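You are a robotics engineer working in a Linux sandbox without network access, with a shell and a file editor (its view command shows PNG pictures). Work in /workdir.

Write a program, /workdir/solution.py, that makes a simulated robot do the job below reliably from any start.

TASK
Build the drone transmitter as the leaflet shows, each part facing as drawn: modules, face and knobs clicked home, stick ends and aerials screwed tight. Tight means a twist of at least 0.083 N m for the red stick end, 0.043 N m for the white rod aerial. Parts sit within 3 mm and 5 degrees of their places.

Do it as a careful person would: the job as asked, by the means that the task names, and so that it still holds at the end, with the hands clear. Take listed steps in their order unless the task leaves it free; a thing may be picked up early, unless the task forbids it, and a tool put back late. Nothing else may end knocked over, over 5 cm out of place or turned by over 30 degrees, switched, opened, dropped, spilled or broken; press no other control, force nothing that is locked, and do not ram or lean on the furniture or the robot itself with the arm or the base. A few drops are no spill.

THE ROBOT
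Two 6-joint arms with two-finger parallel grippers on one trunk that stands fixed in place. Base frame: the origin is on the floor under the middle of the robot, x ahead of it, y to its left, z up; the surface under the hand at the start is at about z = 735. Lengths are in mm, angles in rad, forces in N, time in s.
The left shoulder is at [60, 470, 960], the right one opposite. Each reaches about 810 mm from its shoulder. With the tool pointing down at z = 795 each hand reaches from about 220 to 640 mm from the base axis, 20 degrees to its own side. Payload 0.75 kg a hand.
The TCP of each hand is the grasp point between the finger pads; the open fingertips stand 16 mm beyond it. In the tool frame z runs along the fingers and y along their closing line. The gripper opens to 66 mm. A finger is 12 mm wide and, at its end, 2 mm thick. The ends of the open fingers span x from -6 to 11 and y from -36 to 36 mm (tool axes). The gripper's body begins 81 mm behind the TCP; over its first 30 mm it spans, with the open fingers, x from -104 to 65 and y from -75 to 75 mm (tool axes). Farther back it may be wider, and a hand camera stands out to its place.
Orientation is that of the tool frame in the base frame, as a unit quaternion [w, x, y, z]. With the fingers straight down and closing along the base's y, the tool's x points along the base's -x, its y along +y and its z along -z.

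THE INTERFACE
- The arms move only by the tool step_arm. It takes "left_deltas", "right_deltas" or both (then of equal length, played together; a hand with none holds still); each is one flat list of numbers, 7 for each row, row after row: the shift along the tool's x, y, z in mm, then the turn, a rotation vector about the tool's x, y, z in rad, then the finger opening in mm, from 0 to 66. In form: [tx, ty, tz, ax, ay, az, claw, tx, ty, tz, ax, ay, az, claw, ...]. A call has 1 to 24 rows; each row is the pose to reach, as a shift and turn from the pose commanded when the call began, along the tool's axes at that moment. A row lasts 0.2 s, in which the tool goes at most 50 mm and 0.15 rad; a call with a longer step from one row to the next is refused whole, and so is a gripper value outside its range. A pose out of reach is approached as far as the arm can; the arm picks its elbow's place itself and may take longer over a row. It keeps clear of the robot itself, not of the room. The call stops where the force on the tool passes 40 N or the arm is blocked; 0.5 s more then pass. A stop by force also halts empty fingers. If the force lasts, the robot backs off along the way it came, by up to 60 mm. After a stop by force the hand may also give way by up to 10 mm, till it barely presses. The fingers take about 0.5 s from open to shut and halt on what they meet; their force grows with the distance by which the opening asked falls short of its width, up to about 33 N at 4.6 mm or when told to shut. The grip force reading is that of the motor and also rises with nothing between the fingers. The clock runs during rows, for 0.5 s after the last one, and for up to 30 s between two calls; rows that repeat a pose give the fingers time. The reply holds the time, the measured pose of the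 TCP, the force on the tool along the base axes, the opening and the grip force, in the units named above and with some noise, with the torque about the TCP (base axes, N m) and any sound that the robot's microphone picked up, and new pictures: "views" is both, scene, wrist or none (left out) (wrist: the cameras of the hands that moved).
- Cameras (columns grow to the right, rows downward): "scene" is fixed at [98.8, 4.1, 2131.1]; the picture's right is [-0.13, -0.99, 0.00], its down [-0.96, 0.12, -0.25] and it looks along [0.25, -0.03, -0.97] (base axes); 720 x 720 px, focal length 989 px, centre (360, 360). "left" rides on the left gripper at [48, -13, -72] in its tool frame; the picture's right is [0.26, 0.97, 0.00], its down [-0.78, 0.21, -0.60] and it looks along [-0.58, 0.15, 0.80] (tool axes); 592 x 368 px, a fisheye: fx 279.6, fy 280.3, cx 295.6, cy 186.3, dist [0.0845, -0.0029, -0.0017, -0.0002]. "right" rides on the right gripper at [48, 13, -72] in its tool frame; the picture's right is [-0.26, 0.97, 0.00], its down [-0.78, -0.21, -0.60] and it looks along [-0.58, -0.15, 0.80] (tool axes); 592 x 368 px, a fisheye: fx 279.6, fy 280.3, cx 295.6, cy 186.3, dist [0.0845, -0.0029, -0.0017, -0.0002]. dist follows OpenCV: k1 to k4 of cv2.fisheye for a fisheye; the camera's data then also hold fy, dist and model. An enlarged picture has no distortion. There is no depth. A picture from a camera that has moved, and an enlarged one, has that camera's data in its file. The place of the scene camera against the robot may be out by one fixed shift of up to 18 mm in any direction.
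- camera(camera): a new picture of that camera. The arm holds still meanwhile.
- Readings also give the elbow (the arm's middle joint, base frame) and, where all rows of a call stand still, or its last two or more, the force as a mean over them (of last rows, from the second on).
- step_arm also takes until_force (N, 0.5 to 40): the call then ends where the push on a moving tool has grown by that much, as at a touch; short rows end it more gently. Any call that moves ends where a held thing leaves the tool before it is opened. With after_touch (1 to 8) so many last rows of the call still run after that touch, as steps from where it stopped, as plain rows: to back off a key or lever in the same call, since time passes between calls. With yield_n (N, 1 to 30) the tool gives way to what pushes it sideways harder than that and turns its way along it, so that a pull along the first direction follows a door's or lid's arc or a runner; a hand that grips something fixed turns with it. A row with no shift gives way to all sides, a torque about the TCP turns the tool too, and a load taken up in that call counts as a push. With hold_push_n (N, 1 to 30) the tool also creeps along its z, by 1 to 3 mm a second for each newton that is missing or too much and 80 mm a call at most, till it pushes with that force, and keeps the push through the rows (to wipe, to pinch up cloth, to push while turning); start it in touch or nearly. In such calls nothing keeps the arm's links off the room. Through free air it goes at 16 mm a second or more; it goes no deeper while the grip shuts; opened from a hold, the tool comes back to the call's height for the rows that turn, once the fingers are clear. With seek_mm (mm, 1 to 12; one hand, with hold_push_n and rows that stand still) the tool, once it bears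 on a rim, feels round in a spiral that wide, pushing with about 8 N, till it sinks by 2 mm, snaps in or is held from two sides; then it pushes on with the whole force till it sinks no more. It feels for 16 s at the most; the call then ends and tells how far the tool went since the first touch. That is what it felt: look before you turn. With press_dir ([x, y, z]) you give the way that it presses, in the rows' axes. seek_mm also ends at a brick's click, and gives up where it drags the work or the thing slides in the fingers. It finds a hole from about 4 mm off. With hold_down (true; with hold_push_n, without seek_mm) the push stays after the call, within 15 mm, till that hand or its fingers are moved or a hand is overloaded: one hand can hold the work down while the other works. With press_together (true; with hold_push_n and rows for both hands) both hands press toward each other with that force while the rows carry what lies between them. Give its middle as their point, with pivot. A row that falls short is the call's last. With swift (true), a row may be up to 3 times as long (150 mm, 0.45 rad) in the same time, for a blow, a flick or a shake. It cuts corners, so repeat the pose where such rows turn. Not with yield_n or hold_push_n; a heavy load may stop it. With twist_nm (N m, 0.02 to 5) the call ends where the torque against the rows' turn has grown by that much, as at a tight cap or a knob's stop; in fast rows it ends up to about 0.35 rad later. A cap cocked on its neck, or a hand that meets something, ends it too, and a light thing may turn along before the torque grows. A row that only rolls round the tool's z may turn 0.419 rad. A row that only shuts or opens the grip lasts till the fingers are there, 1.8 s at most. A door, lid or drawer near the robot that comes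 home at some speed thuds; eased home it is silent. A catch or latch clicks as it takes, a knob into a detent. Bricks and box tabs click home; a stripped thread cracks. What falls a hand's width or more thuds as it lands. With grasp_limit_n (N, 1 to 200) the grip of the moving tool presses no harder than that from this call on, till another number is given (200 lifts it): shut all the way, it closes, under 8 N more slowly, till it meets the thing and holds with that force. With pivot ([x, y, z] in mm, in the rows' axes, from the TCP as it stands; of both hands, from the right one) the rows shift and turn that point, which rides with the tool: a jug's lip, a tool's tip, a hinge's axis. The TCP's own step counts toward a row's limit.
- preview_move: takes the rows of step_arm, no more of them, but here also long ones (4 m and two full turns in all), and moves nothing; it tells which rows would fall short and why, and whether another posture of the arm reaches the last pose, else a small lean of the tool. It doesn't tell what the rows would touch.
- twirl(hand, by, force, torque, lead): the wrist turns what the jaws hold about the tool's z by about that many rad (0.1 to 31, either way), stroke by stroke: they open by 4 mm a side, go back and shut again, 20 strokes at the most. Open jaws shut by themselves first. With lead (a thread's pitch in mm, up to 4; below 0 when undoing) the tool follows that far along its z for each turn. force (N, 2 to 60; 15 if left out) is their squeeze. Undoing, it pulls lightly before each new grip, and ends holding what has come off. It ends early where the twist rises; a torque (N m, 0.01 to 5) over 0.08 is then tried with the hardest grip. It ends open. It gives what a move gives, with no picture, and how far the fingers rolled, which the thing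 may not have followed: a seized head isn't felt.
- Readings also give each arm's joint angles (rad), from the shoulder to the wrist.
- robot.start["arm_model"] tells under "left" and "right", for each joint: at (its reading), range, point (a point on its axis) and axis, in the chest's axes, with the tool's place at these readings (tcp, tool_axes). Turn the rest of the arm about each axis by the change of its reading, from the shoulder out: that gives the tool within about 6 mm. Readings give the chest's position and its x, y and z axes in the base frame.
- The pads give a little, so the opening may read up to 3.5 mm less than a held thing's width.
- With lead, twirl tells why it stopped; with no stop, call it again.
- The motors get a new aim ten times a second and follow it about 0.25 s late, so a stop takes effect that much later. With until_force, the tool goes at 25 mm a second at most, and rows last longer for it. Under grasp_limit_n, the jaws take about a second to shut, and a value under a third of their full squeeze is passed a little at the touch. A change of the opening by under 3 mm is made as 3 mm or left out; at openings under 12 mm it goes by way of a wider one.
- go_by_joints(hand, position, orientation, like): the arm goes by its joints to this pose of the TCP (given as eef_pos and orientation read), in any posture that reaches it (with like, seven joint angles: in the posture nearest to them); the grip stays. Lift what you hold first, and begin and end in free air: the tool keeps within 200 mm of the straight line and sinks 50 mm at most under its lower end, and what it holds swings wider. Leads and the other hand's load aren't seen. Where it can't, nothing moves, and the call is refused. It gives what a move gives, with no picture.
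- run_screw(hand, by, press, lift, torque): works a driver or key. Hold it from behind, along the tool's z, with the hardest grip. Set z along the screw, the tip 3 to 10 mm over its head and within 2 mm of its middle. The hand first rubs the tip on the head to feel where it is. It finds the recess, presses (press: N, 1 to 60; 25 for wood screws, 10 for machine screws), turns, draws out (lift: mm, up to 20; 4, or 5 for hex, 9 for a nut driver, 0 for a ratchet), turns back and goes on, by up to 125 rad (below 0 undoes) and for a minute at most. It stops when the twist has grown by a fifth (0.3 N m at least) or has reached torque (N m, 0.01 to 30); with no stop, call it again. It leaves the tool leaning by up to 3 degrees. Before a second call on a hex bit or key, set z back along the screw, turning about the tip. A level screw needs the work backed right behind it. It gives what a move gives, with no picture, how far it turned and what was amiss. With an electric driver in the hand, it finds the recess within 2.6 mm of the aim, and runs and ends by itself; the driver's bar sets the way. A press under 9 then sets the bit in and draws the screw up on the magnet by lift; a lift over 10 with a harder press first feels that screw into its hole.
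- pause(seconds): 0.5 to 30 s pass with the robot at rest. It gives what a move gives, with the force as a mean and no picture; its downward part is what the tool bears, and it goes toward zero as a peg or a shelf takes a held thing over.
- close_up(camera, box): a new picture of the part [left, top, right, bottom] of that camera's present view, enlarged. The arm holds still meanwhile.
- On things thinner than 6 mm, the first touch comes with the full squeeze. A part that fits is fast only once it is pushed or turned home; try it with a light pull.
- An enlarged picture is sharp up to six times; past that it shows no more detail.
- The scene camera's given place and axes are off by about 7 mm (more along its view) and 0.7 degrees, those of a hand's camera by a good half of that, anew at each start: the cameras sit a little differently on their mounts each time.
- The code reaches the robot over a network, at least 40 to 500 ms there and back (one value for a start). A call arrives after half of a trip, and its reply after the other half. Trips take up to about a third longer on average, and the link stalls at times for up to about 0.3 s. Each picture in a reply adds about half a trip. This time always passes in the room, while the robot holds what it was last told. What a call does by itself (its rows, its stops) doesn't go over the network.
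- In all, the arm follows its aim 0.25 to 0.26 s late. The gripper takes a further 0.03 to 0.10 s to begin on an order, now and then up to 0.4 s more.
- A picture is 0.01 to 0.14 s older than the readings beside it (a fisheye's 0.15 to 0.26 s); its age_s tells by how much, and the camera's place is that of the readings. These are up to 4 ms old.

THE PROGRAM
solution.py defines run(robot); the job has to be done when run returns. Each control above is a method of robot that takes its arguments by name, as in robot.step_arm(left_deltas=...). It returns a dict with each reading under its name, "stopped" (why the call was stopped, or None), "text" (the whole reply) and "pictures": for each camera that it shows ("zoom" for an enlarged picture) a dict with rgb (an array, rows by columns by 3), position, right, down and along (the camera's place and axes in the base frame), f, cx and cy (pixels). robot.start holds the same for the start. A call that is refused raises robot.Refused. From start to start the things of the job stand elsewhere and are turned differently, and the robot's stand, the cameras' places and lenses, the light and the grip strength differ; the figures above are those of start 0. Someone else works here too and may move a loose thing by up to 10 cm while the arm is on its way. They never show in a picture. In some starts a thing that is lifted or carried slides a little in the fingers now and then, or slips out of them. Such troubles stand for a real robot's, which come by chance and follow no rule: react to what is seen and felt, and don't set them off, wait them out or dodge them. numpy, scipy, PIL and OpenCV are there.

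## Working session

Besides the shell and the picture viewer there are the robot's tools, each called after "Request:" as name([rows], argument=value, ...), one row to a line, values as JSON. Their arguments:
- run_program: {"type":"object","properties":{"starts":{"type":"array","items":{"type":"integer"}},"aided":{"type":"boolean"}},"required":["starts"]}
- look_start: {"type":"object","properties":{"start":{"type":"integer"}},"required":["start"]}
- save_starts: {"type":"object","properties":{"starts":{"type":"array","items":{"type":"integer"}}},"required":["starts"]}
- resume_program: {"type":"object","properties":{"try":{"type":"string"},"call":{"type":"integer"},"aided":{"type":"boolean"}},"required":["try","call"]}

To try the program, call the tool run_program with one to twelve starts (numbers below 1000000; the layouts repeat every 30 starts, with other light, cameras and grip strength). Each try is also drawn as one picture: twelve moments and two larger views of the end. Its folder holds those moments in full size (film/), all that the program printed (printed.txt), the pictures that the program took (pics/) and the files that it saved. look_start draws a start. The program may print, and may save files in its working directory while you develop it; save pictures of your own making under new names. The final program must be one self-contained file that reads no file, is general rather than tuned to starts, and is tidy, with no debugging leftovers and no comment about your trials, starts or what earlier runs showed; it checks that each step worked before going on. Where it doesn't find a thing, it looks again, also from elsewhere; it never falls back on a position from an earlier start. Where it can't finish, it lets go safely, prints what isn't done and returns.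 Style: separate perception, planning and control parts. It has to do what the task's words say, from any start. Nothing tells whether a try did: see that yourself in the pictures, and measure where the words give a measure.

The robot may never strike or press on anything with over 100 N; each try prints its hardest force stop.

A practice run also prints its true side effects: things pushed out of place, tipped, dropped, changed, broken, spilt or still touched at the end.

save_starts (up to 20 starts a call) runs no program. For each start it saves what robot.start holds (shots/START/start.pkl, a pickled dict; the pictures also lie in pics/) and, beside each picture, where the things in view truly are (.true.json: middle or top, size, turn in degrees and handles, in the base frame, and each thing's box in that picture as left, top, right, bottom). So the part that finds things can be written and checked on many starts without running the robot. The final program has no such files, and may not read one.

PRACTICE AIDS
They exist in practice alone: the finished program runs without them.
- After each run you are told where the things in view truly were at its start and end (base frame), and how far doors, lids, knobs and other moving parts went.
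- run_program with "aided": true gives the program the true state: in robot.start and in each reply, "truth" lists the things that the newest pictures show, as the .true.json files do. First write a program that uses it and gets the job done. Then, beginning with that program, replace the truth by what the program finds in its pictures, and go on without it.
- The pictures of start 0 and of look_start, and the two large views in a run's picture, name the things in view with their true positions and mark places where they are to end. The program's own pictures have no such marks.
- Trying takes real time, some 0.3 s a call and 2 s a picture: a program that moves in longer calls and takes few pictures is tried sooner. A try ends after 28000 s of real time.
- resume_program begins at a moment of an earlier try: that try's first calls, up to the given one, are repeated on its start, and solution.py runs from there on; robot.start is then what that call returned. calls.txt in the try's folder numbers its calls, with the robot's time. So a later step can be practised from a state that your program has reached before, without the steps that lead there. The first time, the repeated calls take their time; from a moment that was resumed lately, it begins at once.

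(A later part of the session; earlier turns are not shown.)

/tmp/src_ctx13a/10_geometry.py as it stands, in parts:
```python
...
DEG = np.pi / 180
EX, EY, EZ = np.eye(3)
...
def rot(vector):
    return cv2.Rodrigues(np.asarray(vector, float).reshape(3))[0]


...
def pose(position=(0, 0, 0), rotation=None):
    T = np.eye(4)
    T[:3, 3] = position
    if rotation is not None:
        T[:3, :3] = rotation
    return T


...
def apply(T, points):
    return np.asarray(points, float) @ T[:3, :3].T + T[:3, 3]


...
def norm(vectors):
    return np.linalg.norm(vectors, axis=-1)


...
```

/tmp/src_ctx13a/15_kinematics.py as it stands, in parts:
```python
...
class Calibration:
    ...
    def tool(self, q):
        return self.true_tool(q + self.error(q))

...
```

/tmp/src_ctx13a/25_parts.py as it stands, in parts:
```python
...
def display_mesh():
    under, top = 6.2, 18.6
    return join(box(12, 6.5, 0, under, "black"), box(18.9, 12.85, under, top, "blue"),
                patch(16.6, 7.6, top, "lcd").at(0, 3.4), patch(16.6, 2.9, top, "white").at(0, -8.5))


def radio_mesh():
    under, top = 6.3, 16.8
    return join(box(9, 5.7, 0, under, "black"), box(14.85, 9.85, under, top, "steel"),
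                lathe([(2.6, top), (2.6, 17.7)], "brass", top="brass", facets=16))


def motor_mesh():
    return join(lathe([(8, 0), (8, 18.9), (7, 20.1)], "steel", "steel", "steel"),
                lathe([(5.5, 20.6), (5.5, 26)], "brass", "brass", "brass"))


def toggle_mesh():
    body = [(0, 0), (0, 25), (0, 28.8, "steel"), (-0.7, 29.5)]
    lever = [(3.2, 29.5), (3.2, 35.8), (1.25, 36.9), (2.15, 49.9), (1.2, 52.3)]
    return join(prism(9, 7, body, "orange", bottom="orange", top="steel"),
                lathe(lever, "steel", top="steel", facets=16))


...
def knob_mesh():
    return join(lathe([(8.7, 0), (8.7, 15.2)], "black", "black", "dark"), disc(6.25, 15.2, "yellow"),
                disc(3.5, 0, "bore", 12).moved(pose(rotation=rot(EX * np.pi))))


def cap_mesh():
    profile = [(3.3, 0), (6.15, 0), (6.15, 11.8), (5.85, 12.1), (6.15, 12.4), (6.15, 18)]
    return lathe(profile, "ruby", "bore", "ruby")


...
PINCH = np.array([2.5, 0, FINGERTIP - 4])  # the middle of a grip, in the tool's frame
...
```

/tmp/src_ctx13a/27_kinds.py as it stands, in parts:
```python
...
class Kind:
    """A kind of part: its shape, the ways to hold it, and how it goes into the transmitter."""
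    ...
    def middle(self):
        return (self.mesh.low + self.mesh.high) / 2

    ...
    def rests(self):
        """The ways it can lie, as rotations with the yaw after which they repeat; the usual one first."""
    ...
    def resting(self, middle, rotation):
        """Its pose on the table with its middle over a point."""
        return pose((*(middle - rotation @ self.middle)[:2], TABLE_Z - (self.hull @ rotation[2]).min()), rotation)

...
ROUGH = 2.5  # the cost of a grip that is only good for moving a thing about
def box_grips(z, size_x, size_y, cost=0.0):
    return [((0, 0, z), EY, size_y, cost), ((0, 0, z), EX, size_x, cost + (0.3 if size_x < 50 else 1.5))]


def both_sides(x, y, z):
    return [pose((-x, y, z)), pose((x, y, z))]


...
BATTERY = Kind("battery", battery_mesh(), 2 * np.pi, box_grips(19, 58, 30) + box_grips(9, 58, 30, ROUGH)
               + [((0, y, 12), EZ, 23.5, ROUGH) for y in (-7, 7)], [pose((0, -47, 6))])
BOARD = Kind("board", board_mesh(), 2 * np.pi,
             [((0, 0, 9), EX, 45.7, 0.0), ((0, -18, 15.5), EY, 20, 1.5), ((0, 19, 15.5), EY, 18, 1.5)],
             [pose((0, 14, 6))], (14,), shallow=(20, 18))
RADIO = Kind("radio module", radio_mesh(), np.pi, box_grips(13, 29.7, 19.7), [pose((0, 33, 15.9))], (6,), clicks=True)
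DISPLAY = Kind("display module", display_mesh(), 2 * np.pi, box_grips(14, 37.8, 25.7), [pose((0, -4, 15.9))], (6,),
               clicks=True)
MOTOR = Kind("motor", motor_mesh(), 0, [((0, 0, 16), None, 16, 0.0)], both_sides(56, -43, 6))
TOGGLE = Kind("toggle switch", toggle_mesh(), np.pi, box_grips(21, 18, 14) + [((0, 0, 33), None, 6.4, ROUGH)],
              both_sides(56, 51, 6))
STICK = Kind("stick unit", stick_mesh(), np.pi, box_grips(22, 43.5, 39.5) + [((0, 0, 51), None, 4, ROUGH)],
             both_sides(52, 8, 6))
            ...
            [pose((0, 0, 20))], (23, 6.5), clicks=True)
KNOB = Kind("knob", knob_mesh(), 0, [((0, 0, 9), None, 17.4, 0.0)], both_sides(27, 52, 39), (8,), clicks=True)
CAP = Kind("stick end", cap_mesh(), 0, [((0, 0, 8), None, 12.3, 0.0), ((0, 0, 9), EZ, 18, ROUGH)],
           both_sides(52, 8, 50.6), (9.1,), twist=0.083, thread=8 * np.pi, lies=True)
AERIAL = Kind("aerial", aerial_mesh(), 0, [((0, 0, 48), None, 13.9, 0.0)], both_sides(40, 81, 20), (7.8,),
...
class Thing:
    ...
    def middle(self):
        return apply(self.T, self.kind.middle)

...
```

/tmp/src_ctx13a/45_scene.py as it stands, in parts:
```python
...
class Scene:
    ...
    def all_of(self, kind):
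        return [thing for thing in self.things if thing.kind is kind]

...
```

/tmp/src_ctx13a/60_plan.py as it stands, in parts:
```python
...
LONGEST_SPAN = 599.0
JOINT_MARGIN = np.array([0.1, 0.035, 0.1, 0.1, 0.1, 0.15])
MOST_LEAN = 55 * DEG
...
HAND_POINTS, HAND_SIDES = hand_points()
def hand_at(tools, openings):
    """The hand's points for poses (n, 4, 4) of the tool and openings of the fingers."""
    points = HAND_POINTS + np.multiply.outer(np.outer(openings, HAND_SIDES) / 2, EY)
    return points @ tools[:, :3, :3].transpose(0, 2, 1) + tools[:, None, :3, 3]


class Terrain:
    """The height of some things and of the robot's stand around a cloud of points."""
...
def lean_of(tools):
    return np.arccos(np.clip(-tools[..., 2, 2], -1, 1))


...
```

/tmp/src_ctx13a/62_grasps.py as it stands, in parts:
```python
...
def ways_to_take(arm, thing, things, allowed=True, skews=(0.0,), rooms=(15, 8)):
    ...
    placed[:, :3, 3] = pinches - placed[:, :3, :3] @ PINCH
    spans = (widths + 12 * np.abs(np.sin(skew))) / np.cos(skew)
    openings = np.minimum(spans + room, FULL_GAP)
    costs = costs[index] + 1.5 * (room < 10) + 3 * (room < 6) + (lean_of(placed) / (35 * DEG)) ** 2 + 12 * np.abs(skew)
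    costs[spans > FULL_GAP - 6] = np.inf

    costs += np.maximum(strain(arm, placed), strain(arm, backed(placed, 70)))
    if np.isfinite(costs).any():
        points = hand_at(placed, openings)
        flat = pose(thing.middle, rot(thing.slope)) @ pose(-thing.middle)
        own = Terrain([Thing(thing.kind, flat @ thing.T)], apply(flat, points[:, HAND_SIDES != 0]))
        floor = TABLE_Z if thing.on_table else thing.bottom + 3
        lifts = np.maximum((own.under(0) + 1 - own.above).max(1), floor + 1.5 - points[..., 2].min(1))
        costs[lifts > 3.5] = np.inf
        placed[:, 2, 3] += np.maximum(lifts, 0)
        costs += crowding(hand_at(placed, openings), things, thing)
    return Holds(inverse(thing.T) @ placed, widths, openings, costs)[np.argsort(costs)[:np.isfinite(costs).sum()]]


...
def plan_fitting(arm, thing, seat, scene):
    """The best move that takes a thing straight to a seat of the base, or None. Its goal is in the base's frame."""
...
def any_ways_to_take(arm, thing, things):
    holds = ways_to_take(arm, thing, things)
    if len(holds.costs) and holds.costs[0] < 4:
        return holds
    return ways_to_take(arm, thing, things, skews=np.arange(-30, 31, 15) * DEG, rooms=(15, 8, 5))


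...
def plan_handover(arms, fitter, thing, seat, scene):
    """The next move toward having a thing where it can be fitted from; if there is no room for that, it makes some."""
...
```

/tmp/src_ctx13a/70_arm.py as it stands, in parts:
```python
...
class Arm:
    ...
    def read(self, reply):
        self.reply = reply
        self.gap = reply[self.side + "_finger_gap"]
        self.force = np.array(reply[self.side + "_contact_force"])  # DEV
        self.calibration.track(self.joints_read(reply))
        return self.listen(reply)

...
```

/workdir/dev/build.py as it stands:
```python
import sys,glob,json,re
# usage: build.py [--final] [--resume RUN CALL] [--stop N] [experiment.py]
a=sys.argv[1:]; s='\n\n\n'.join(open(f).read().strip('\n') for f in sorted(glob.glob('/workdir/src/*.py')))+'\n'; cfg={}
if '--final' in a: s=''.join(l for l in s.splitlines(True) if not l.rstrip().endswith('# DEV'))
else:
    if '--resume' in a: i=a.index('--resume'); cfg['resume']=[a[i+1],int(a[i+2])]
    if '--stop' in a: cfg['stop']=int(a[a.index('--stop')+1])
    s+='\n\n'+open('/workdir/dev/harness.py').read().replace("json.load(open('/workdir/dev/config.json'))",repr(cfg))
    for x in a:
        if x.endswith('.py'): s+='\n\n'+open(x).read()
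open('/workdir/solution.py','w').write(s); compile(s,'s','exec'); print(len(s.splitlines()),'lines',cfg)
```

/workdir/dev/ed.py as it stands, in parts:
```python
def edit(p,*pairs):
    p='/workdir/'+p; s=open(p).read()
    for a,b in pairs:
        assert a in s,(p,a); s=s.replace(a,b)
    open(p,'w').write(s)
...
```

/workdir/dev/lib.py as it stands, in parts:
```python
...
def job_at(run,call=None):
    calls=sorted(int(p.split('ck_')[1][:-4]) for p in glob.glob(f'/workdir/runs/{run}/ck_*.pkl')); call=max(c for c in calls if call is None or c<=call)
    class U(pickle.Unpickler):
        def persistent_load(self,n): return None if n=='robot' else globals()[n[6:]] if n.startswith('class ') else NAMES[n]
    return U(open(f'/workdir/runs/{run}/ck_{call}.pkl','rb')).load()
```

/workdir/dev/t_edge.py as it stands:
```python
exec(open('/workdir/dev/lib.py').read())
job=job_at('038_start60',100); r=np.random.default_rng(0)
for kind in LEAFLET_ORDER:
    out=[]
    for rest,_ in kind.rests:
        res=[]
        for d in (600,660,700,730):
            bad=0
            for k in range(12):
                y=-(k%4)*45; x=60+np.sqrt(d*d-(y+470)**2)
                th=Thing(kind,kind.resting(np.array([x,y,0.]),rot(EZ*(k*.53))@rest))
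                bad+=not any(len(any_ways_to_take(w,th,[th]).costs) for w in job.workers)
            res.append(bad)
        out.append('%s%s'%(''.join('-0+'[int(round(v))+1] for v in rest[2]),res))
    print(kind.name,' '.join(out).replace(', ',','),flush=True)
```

```bash
cd /workdir; cat > /tmp/t7.py <<'E'
exec(open('/workdir/dev/lib.py').read())
job=job_at('046_start186',100); job.fitter.calibration.state[:]=0
def backed(tool,height):
    moved=tool.copy(); way=tool[...,:3,2]/tool[...,2:3,2]
    way[...,:2]/=np.maximum(norm(way[...,:2])/np.tan(CAPL*DEG),1)[...,None]
    moved[...,:3,3]+=way*height; return moved
for CAPL,m,w in ((60,.035,.25),(40,.035,.25),(40,.015,.25),(35,.015,.25),(30,.015,.25),(20,.015,.25),(30,.005,.2)):
  JOINT_MARGIN[1]=m; line=[]
  for kind in (KNOB,CAP,MOTOR,RADIO,BOARD,BATTERY):
    out=[]
    for k in range(3):
        lo,hi=690,760
        while hi-lo>2:
            d=(lo+hi)/2; y=-20-k*30; x=60+np.sqrt(d*d-(y+470)**2)
            th=Thing(kind,kind.resting(np.array([x,y,0.]),rot(EZ*(k*.83))@kind.rests[0][0]))
            if len(any_ways_to_take(job.fitter,th,[th]).costs): lo=d
            else: hi=d
        out.append(int(lo))
    line.append('%s %s'%(kind.name[:5],out))
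  print(CAPL,m,*line,flush=True)
E
time python3 /tmp/t7.py
```

```text
60 0.035 knob [721, 719, 723] stick [719, 719, 721] motor [726, 727, 727] radio [723, 726, 725] board [734, 727, 723] batte [726, 729, 709]
40 0.035 knob [722, 723, 723] stick [721, 722, 721] motor [726, 727, 727] radio [723, 726, 725] board [735, 731, 723] batte [726, 729, 709]
40 0.015 knob [726, 727, 727] stick [725, 727, 726] motor [729, 730, 730] radio [727, 729, 729] board [740, 734, 727] batte [730, 733, 714]
35 0.015 knob [726, 727, 727] stick [725, 727, 726] motor [729, 730, 730] radio [727, 729, 729] board [740, 734, 727] batte [730, 733, 714]
30 0.015 knob [726, 727, 727] stick [725, 727, 726] motor [733, 730, 730] radio [727, 729, 729] board [740, 734, 727] batte [737, 733, 714]
20 0.015 knob [730, 727, 727] stick [729, 727, 726] motor [733, 734, 734] radio [732, 733, 733] board [744, 739, 727] batte [737, 737, 714]
30 0.005 knob [728, 729, 729] stick [727, 729, 728] motor [735, 732, 732] radio [733, 731, 731] board [741, 737, 729] batte [738, 734, 716]
real	2m34.786s
user	2m21.042s
sys	0m13.276s
```

```bash
cd /workdir; python3 - <<'E'
exec(open('/workdir/dev/ed.py').read())
edit('src/62_grasps.py',
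('''        points = hand_at(placed, openings)
        flat = pose(thing.middle, rot(thing.slope)) @ pose(-thing.middle)
        own = Terrain([Thing(thing.kind, flat @ thing.T)], apply(flat, points[:, HAND_SIDES != 0]))
''','''        points = hand_at(placed, openings)
        shutting = np.concatenate([step[:, HAND_SIDES != 0] for step in (points, hand_at(placed, spans + 4))], 1)
        flat = pose(thing.middle, rot(thing.slope)) @ pose(-thing.middle)
        own = Terrain([Thing(thing.kind, flat @ thing.T)], apply(flat, shutting))
'''))
edit('src/60_plan.py',('JOINT_MARGIN = np.array([0.1, 0.035,','JOINT_MARGIN = np.array([0.1, 0.018,'))
edit('src/27_kinds.py',
('''def both_sides(''','''def end_grip(height):
    """A grip by top and bottom, for a part that lies on its side."""
    return [((0, 0, height / 2), EZ, height, ROUGH)]


def both_sides('''),
('''RADIO = Kind("radio module", radio_mesh(), np.pi, box_grips(13, 29.7, 19.7), [pose((0, 33, 15.9))], (6,), clicks=True)
DISPLAY = Kind("display module", display_mesh(), 2 * np.pi, box_grips(14, 37.8, 25.7), [pose((0, -4, 15.9))], (6,),
               clicks=True)
MOTOR = Kind("motor", motor_mesh(), 0, [((0, 0, 16), None, 16, 0.0)], both_sides(56, -43, 6))
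TOGGLE = Kind("toggle switch", toggle_mesh(), np.pi, box_grips(21, 18, 14) + [((0, 0, 33), None, 6.4, ROUGH)],
              both_sides(56, 51, 6))
''','''RADIO = Kind("radio module", radio_mesh(), np.pi, box_grips(13, 29.7, 19.7) + end_grip(17.7),
             [pose((0, 33, 15.9))], (6,), clicks=True)
DISPLAY = Kind("display module", display_mesh(), 2 * np.pi, box_grips(14, 37.8, 25.7) + end_grip(18.6),
               [pose((0, -4, 15.9))], (6,), clicks=True)
MOTOR = Kind("motor", motor_mesh(), 0, [((0, 0, 16), None, 16, 0.0)] + end_grip(26), both_sides(56, -43, 6))
TOGGLE = Kind("toggle switch", toggle_mesh(), np.pi,
              box_grips(21, 18, 14) + [((0, 0, 37), None, 6.4, ROUGH)] + end_grip(52.3), both_sides(56, 51, 6))
'''),
('''KNOB = Kind("knob", knob_mesh(), 0, [((0, 0, 9), None, 17.4, 0.0)], both_sides(27, 52, 39), (8,), clicks=True)
CAP = Kind("stick end", cap_mesh(), 0, [((0, 0, 8), None, 12.3, 0.0), ((0, 0, 9), EZ, 18, ROUGH)],
''','''KNOB = Kind("knob", knob_mesh(), 0, [((0, 0, 9), None, 17.4, 0.0)] + end_grip(15.2), both_sides(27, 52, 39), (8,),
            clicks=True)
CAP = Kind("stick end", cap_mesh(), 0, [((0, 0, 8), None, 12.3, 0.0)] + end_grip(18),
'''))
E
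cat > /tmp/t8.py <<'E'
exec(open('/workdir/dev/lib.py').read())
for call in (590,730):
    job=job_at('046_start186',call); sc=job.scene
    t=min(sc.all_of(TOGGLE),key=lambda t:norm(t.middle[:2]-(570,4)))
    for n in range(5):
        m=plan_fitting(job.fitter,t,TOGGLE.seats[1],sc)
        if m and m.cost<4.5: print(' fit',m.cost); break
        m=plan_handover(job.workers,job.fitter,t,TOGGLE.seats[1],sc)
        if not m: print(' NONE'); break
        print(call,m.arm.side,m.thing.kind.name,'w',m.hold.widths,'lean %.0f'%(lean_of(m.thing.T@m.hold.tools)/DEG),'pinch',apply(m.hold.tools,PINCH),'cost %.1f'%m.cost,m.goal[:3,3],m.goal[2,2]); m.thing.T=m.goal
E
python3 /tmp/t8.py; (python3 dev/t_rest.py | cut -c1-120 | tail -48 | paste - - - | cut -c1-220) & (python3 dev/t_edge.py | cut -c1-200 > /tmp/edge.txt) & wait; cat /tmp/edge.txt; nproc
```

```text
590 left toggle switch w 6.4 lean 30 pinch [ 0.  0. 37.] cost 5.6 [342.5 -97.5 735. ] 1.0
 fit 0.09688191297389318
730 right toggle switch w 52.3 lean 40 pinch [-0.    2.   26.16] cost 18.6 [ 339.85 -564.42  742.  ] 6.123233995736766e-17
730 right toggle switch w 18.0 lean 40 pinch [ 0.    0.26 21.  ] cost 3.3 [ 442.5 -617.5  735. ] 1.0
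 fit 0.06862555840536576
[ 373.96 -226.8   780.52] [ 0.02 -0.03  1.  ] True [55.17 35.06 44.77] [1395, 0] [362, 0]	battery [0. 0. 1.] ['fit']	battery [-1.  0.  0.] ['+1', 'fit']
battery [-0.  1.  0.] ['+1', 'fit']	battery [1. 0. 0.] ['+1', 'fit']	battery [ 0. -1.  0.] ['+1', 'fit']
battery [ 0.  0. -1.] ['+0', '+1', 'fit']	board [0. 0. 1.] ['fit']	board [-1.  0.  0.] ['NONE']
board [-0.  1.  0.] ['+1', 'fit']	board [1. 0. 0.] ['NONE']	board [ 0. -1.  0.] ['+1', 'fit']
board [ 0.  0. -1.] ['+0', '+1', 'fit']	radio module [0. 0. 1.] ['fit']	radio module [-1.  0.  0.] ['+1', 'fit']
radio module [-0.  1.  0.] ['+1', 'fit']	radio module [ 0.  0. -1.] ['+0', '+1', 'fit']	display module [0. 0. 1.] ['fit']
display module [-1.  0.  0.] ['+1', 'fit']	display module [-0.  1.  0.] ['+1', 'fit']	display module [1. 0. 0.] ['+1', 'fit']
display module [ 0. -1.  0.] ['+1', 'fit']	display module [ 0.  0. -1.] ['+0', '+1', 'fit']	motor [0. 0. 1.] ['fit']
motor [-1.  0.  0.] ['+1', 'fit']	motor [ 0.  0. -1.] ['-1', '+0', '+1', 'fit']	toggle switch [0. 0. 1.] ['fit']
toggle switch [-1.  0.  0.] ['+1', 'fit']	toggle switch [-0.  1.  0.] ['+1', 'fit']	toggle switch [ 0.  0. -1.] ['+0', '+1', 'fit']
stick unit [0. 0. 1.] ['fit']	stick unit [-1.  0.  0.] ['+1', 'fit']	stick unit [-0.  1.  0.] ['+1', 'fit']
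stick unit [ 0.  0. -1.] ['+0', '+1', 'fit']	face [0. 0. 1.] ['fit']	knob [0. 0. 1.] ['fit']
knob [-1.  0.  0.] ['+1', 'fit']	knob [ 0.  0. -1.] ['-1', '+0', '+1', 'fit']	stick end [-1.  0.  0.] ['+1', 'fit']
stick end [0. 0. 1.] ['fit']	stick end [ 0.  0. -1.] ['-1', '+0', '+1', 'fit']	aerial [0. 0. 1.] ['fit']
aerial [-1.  0.  0.] ['+1', 'fit']	aerial [ 0.  0. -1.] ['-1', '+0', '+1', 'fit']	
battery 00+[0,0,0,9] -00[0,0,0,0] 0+0[0,0,0,9] +00[0,0,0,0] 0-0[0,0,0,9] 00-[0,0,2,10]
board 00+[0,0,0,6] -00[12,12,12,12] 0+0[0,1,1,5] +00[12,12,12,12] 0-0[0,1,1,5] 00-[0,1,4,11]
radio module 00+[0,0,0,9] -00[0,0,0,9] 0+0[0,0,0,9] 00-[0,0,0,12]
display module 00+[0,0,0,9] -00[0,0,0,7] 0+0[0,0,0,9] +00[0,0,0,7] 0-0[0,0,0,9] 00-[0,0,0,12]
motor 00+[0,0,0,9] -00[0,0,0,9] 00-[0,0,0,9]
toggle switch 00+[0,0,0,0] -00[0,0,0,10] 0+0[0,0,0,9] 00-[0,0,0,0]
stick unit 00+[0,0,0,0] -00[0,1,1,6] 0+0[0,1,1,5] 00-[0,0,0,1]
face 00+[0,0,0,6]
knob 00+[0,0,0,9] -00[0,0,0,9] 00-[0,0,0,9]
stick end -00[0,0,0,9] 00+[0,0,0,9] 00-[0,0,0,9]
aerial 00+[0,0,0,0] -00[0,1,3,10] 00-[0,0,0,0]
2
```

```bash
cd /workdir
python3 dev/build.py --stop 8 --resume 046_start186 730 | tail -2
```

```text
2888 lines {'resume': ['046_start186', 730], 'stop': 8}
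```

Request:
resume_program(try="046_start186", call=730)

```text
start 186: the program ran to its end; ended at 1495 s after 127 calls; force stops 0; side effects: none; picture: runs/047_start186/film.png
truly, at the start (base frame, mm): grey transmitter base middle [472.0, -120.0, 749.0], turned 80.0 degrees; green transmitter board middle [502.0, 53.0, 743.0], turned 91.0 degrees; teal transmitter battery middle [331.0, -90.0, 747.0], turned -139.0 degrees; control stick unit middle [600.0, 277.0, 762.0], turned 43.0 degrees; orange toggle switch unit middle [452.0, 347.0, 761.0], turned 21.0 degrees; silver vibration motor middle [285.0, 46.0, 748.0], turned 14.0 degrees; control stick unit middle [335.0, -14.0, 762.0], turned 175.0 degrees; orange toggle switch unit middle [565.0, 4.0, 761.0], turned 101.0 degrees; silver vibration motor middle [581.0, 82.0, 748.0], turned -115.0 degrees; blue display module middle [456.0, 149.0, 744.0], turned 54.0 degrees; silver radio module middle [399.0, 240.0, 744.0], turned 146.0 degrees; cream transmitter face middle [551.0, -457.0, 751.0], turned 95.0 degrees; red stick end middle [437.0, 70.0, 741.0], turned -124.0 degrees; yellow-topped knob middle [642.0, -106.0, 742.0], turned 68.0 degrees; white rod aerial middle [373.0, -333.0, 793.0], turned -125.0 degrees; red stick end middle [338.0, 41.0, 741.0], turned -78.0 degrees
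truly, at the end (base frame, mm): grey transmitter base middle [437.0, -202.0, 749.0], turned 125.0 degrees; green transmitter board middle [435.0, -203.0, 749.0], turned 125.0 degrees; teal transmitter battery middle [484.0, -168.0, 753.0], turned 125.0 degrees; control stick unit middle [600.0, 277.0, 762.0], turned 43.0 degrees; orange toggle switch unit middle [436.0, -271.0, 767.0], turned -55.0 degrees; silver vibration motor middle [513.0, -217.0, 754.0], turned -27.0 degrees; control stick unit middle [335.0, -14.0, 762.0], turned 175.0 degrees; orange toggle switch unit middle [372.0, -179.0, 767.0], turned -55.0 degrees; silver vibration motor middle [449.0, -125.0, 754.0], turned -95.0 degrees; blue display module middle [449.0, -193.0, 760.0], turned 125.0 degrees; silver radio module middle [419.0, -214.0, 759.0], turned -55.0 degrees; cream transmitter face middle [551.0, -457.0, 751.0], turned 95.0 degrees; red stick end middle [437.0, 70.0, 741.0], turned -124.0 degrees; yellow-topped knob middle [642.0, -106.0, 742.0], turned 68.0 degrees; white rod aerial middle [373.0, -333.0, 793.0], turned -125.0 degrees; red stick end middle [338.0, 41.0, 741.0], turned -78.0 degrees
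stuck dev stop
```

```bash
cd /workdir; W=150 dev/lg 047_start186 1 | grep -v "press f\|judge\|base support\|align" | head -40; python3 dev/build.py --stop 7 --resume 046_start186 590 | tail -2
```

```text
730 CHECKPOINT t 0 cpu 1
730 take right toggle switch [611.4 -30.2 741.4] lean 40 cost 6.9
734   locate toggle switch [1.5 0.9 -1.0 | -0.1 0.1 -0.2]
737   locate toggle switch [-0.5 -0.7 0.8 | 0.0 -0.1 -0.3]
741   at grip [-0.0 0.4 0.8 | 0.1 -0.2 -0.1]
742   gap 51.1 of 52.3 [0.8 -0.4 0.6 | -0.0 -0.4 -0.2]
745   load support 0.63 [-2.1 0.0 2.2 | 0.3 -1.0 0.4]
745 leave toggle switch [339.9 -564.4 742.0] 0.00
752   load support 0.69 [0.7 -0.6 -0.9 | -0.2 0.6 -0.0]
769   locate toggle switch [-1.1 -2.0 -1.1 | -0.3 0.1 0.5]
769 CHECKPOINT t 1339 cpu 3
769 take right toggle switch [362.3 -579.3 741.0] lean 40 cost 1.6
774   locate toggle switch [-1.3 -0.8 -0.9 | -0.1 -0.2 0.8]
777   locate toggle switch [0.2 -0.2 0.1 | 0.0 -0.0 0.1]
779   at grip [-0.7 -0.0 -0.4 | -0.5 0.0 -0.0]
780   gap 17.1 of 18.0 [-0.9 0.0 -0.3 | -0.5 0.1 0.0]
783   load support 0.51 [-0.5 -0.3 0.1 | 0.2 1.7 -1.0]
783 leave toggle switch [442.5 -617.5 735.0] 1.00
790   load support 0.79 [-0.1 0.3 -0.6 | -0.5 -2.9 0.7]
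811   locate toggle switch [0.5 -0.7 -0.8 | 0.2 0.0 -0.4]
811 CHECKPOINT t 1414 cpu 4
811 take right toggle switch [444.0 -618.9 760.4] lean 0 cost 0.0
816   locate toggle switch [-0.2 -0.5 0.4 | 0.1 -0.2 0.3]
819   locate toggle switch [0.2 0.0 0.2 | -0.0 -0.1 0.1]
820   at grip [-0.3 0.1 -0.5 | 0.1 0.0 -0.2]
821   gap 12.9 of 14.0 [-0.4 0.2 -0.5 | 0.1 0.0 -0.2]
824   load support 0.64 [-0.8 0.1 -0.4 | -0.0 -0.6 0.1]
824 insert toggle switch [56.0 51.0 6.0]
834   load support 0.66 [0.2 0.1 -0.1 | -0.2 0.3 -0.1]
857 inspect toggle switch support 0 0.66 [0.6 -0.6 2.3 | 0.4 -0.0 -0.2] clicked False
857 CHECKPOINT t 1494 cpu 5
857 STUCK dev stop
857 END t 1494 cpu 5
2888 lines {'resume': ['046_start186', 590], 'stop': 7}
```

Request:
resume_program(try="046_start186", call=590)

```text
start 186: the program ran to its end; ended at 1179 s after 94 calls; force stops 0; side effects: none; picture: runs/048_start186/film.png
truly, at the start (base frame, mm): grey transmitter base middle [472.0, -120.0, 749.0], turned 80.0 degrees; green transmitter board middle [502.0, 53.0, 743.0], turned 91.0 degrees; teal transmitter battery middle [331.0, -90.0, 747.0], turned -139.0 degrees; control stick unit middle [600.0, 277.0, 762.0], turned 43.0 degrees; orange toggle switch unit middle [452.0, 347.0, 761.0], turned 21.0 degrees; silver vibration motor middle [285.0, 46.0, 748.0], turned 14.0 degrees; control stick unit middle [335.0, -14.0, 762.0], turned 175.0 degrees; orange toggle switch unit middle [565.0, 4.0, 761.0], turned 101.0 degrees; silver vibration motor middle [581.0, 82.0, 748.0], turned -115.0 degrees; blue display module middle [456.0, 149.0, 744.0], turned 54.0 degrees; silver radio module middle [399.0, 240.0, 744.0], turned 146.0 degrees; cream transmitter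 face middle [551.0, -457.0, 751.0], turned 95.0 degrees; red stick end middle [437.0, 70.0, 741.0], turned -124.0 degrees; yellow-topped knob middle [642.0, -106.0, 742.0], turned 68.0 degrees; white rod aerial middle [373.0, -333.0, 793.0], turned -125.0 degrees; red stick end middle [338.0, 41.0, 741.0], turned -78.0 degrees
truly, at the end (base frame, mm): grey transmitter base middle [436.0, -202.0, 749.0], turned 125.0 degrees; green transmitter board middle [434.0, -204.0, 749.0], turned 125.0 degrees; teal transmitter battery middle [483.0, -168.0, 753.0], turned 125.0 degrees; control stick unit middle [600.0, 277.0, 762.0], turned 43.0 degrees; orange toggle switch unit middle [452.0, 347.0, 761.0], turned 21.0 degrees; silver vibration motor middle [513.0, -216.0, 754.0], turned -27.0 degrees; control stick unit middle [335.0, -14.0, 762.0], turned 175.0 degrees; orange toggle switch unit middle [436.0, -271.0, 767.0], turned -55.0 degrees; silver vibration motor middle [448.0, -125.0, 754.0], turned -95.0 degrees; blue display module middle [449.0, -193.0, 760.0], turned 125.0 degrees; silver radio module middle [418.0, -215.0, 759.0], turned -55.0 degrees; cream transmitter face middle [551.0, -457.0, 751.0], turned 95.0 degrees; red stick end middle [437.0, 70.0, 741.0], turned -124.0 degrees; yellow-topped knob middle [642.0, -106.0, 742.0], turned 68.0 degrees; white rod aerial middle [373.0, -333.0, 793.0], turned -125.0 degrees; red stick end middle [338.0, 41.0, 741.0], turned -78.0 degrees
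stuck dev stop
```

```bash
cd /workdir; W=150 dev/lg 048_start186 1 | grep -v "press f\|judge\|base support\|align" | head -14; (python3 dev/fuzz.py 0 15 > /tmp/f1.txt 2>&1 &  python3 dev/fuzz.py 15 30 > /tmp/f2.txt 2>&1 & wait); cat /tmp/f1.txt /tmp/f2.txt | cut -c1-150; python3 dev/build.py
```

```text
590 CHECKPOINT t 0 cpu 1
592 take left toggle switch [570.3 4.2 760.8] lean 30 cost 4.5
596   locate toggle switch [0.1 0.1 0.1 | 0.0 -0.2 -0.4]
599   locate toggle switch [0.1 0.1 0.0 | 0.1 -0.1 0.2]
609   at grip [0.0 0.0 1.1 | -0.1 -0.2 -0.2]
610   gap 5.2 of 6.4 [-0.2 1.5 -0.5 | 0.2 0.1 -0.2]
613   load support 0.24 [-2.9 -0.5 -0.6 | 0.9 -0.5 -0.7]
613 leave toggle switch [342.5 -97.5 735.0] 1.00
619   load support 0.26 [-1.6 -0.3 3.5 | 0.8 -2.5 -0.4]
636   locate toggle switch [-3.0 2.6 -1.5 | -0.5 -0.7 17.1]
636 CHECKPOINT t 1092 cpu 5
639 take right toggle switch [343.8 -98.1 759.7] lean 1 cost 0.1
644   locate toggle switch [-0.6 0.6 1.2 | 0.1 0.3 -1.0]
647   locate toggle switch [-0.1 -0.1 0.5 | 0.0 0.2 0.1]
0 ok moves 14 maxd 503 Br5 9s
1 ok moves 17 maxd 516 Br4 21s
2 ok moves 16 maxd 523 Br8 13s
3 ok moves 18 maxd 525 Bl6 11s
4 ok moves 12 maxd 525 Br3 8s
5 ok moves 14 maxd 521 Br2 14s
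6 ok moves 14 maxd 522 Br3 battery/l12 10s
7 ok moves 13 maxd 512 Br7 Br2 9s
8 ok moves 15 maxd 526 Br4 9s
9 ok moves 17 maxd 526 Br3 13s
10 ok moves 13 maxd 517 Br3 10s
11 ok moves 14 maxd 521 Bl7 12s
12 ok moves 11 maxd 524 Br3 13s
13 ok moves 13 maxd 516 Br3 13s
14 ok moves 10 maxd 520 Br4 9s
15 ok moves 15 maxd 527 Br6 battery/l12 11s
16 ok moves 13 maxd 508 Br3 15s
17 ok moves 13 maxd 520 Br4 10s
18 ok moves 15 maxd 499 Br6 13s
19 ok moves 14 maxd 520 Br3 11s
20 ok moves 17 maxd 519 Br4 15s
21 ok moves 11 maxd 521 Br3 9s
22 ok moves 18 maxd 529 Bl5 12s
23 ok moves 17 maxd 522 Bl6 11s
24 ok moves 14 maxd 513 Br4 battery/l10 board/l12 10s
25 ok moves 12 maxd 533 Br4 8s
26 ok moves 14 maxd 523 Br3 9s
27 ok moves 14 maxd 521 Br4 7s
28 ok moves 17 maxd 524 Br4 16s
29 ok moves 17 maxd 508 Br4 aerial/r0 13s
2888 lines {}
```

```bash
cd /workdir; python3 - <<'E'
exec(open('/workdir/dev/ed.py').read())
edit('src/27_kinds.py',('[((0, 0, 37), None, 6.4, ROUGH)]','[((0, 0, 37), None, 6.4, 2 * ROUGH)]'))
E
python3 dev/build.py
```

```text
2888 lines {}
```

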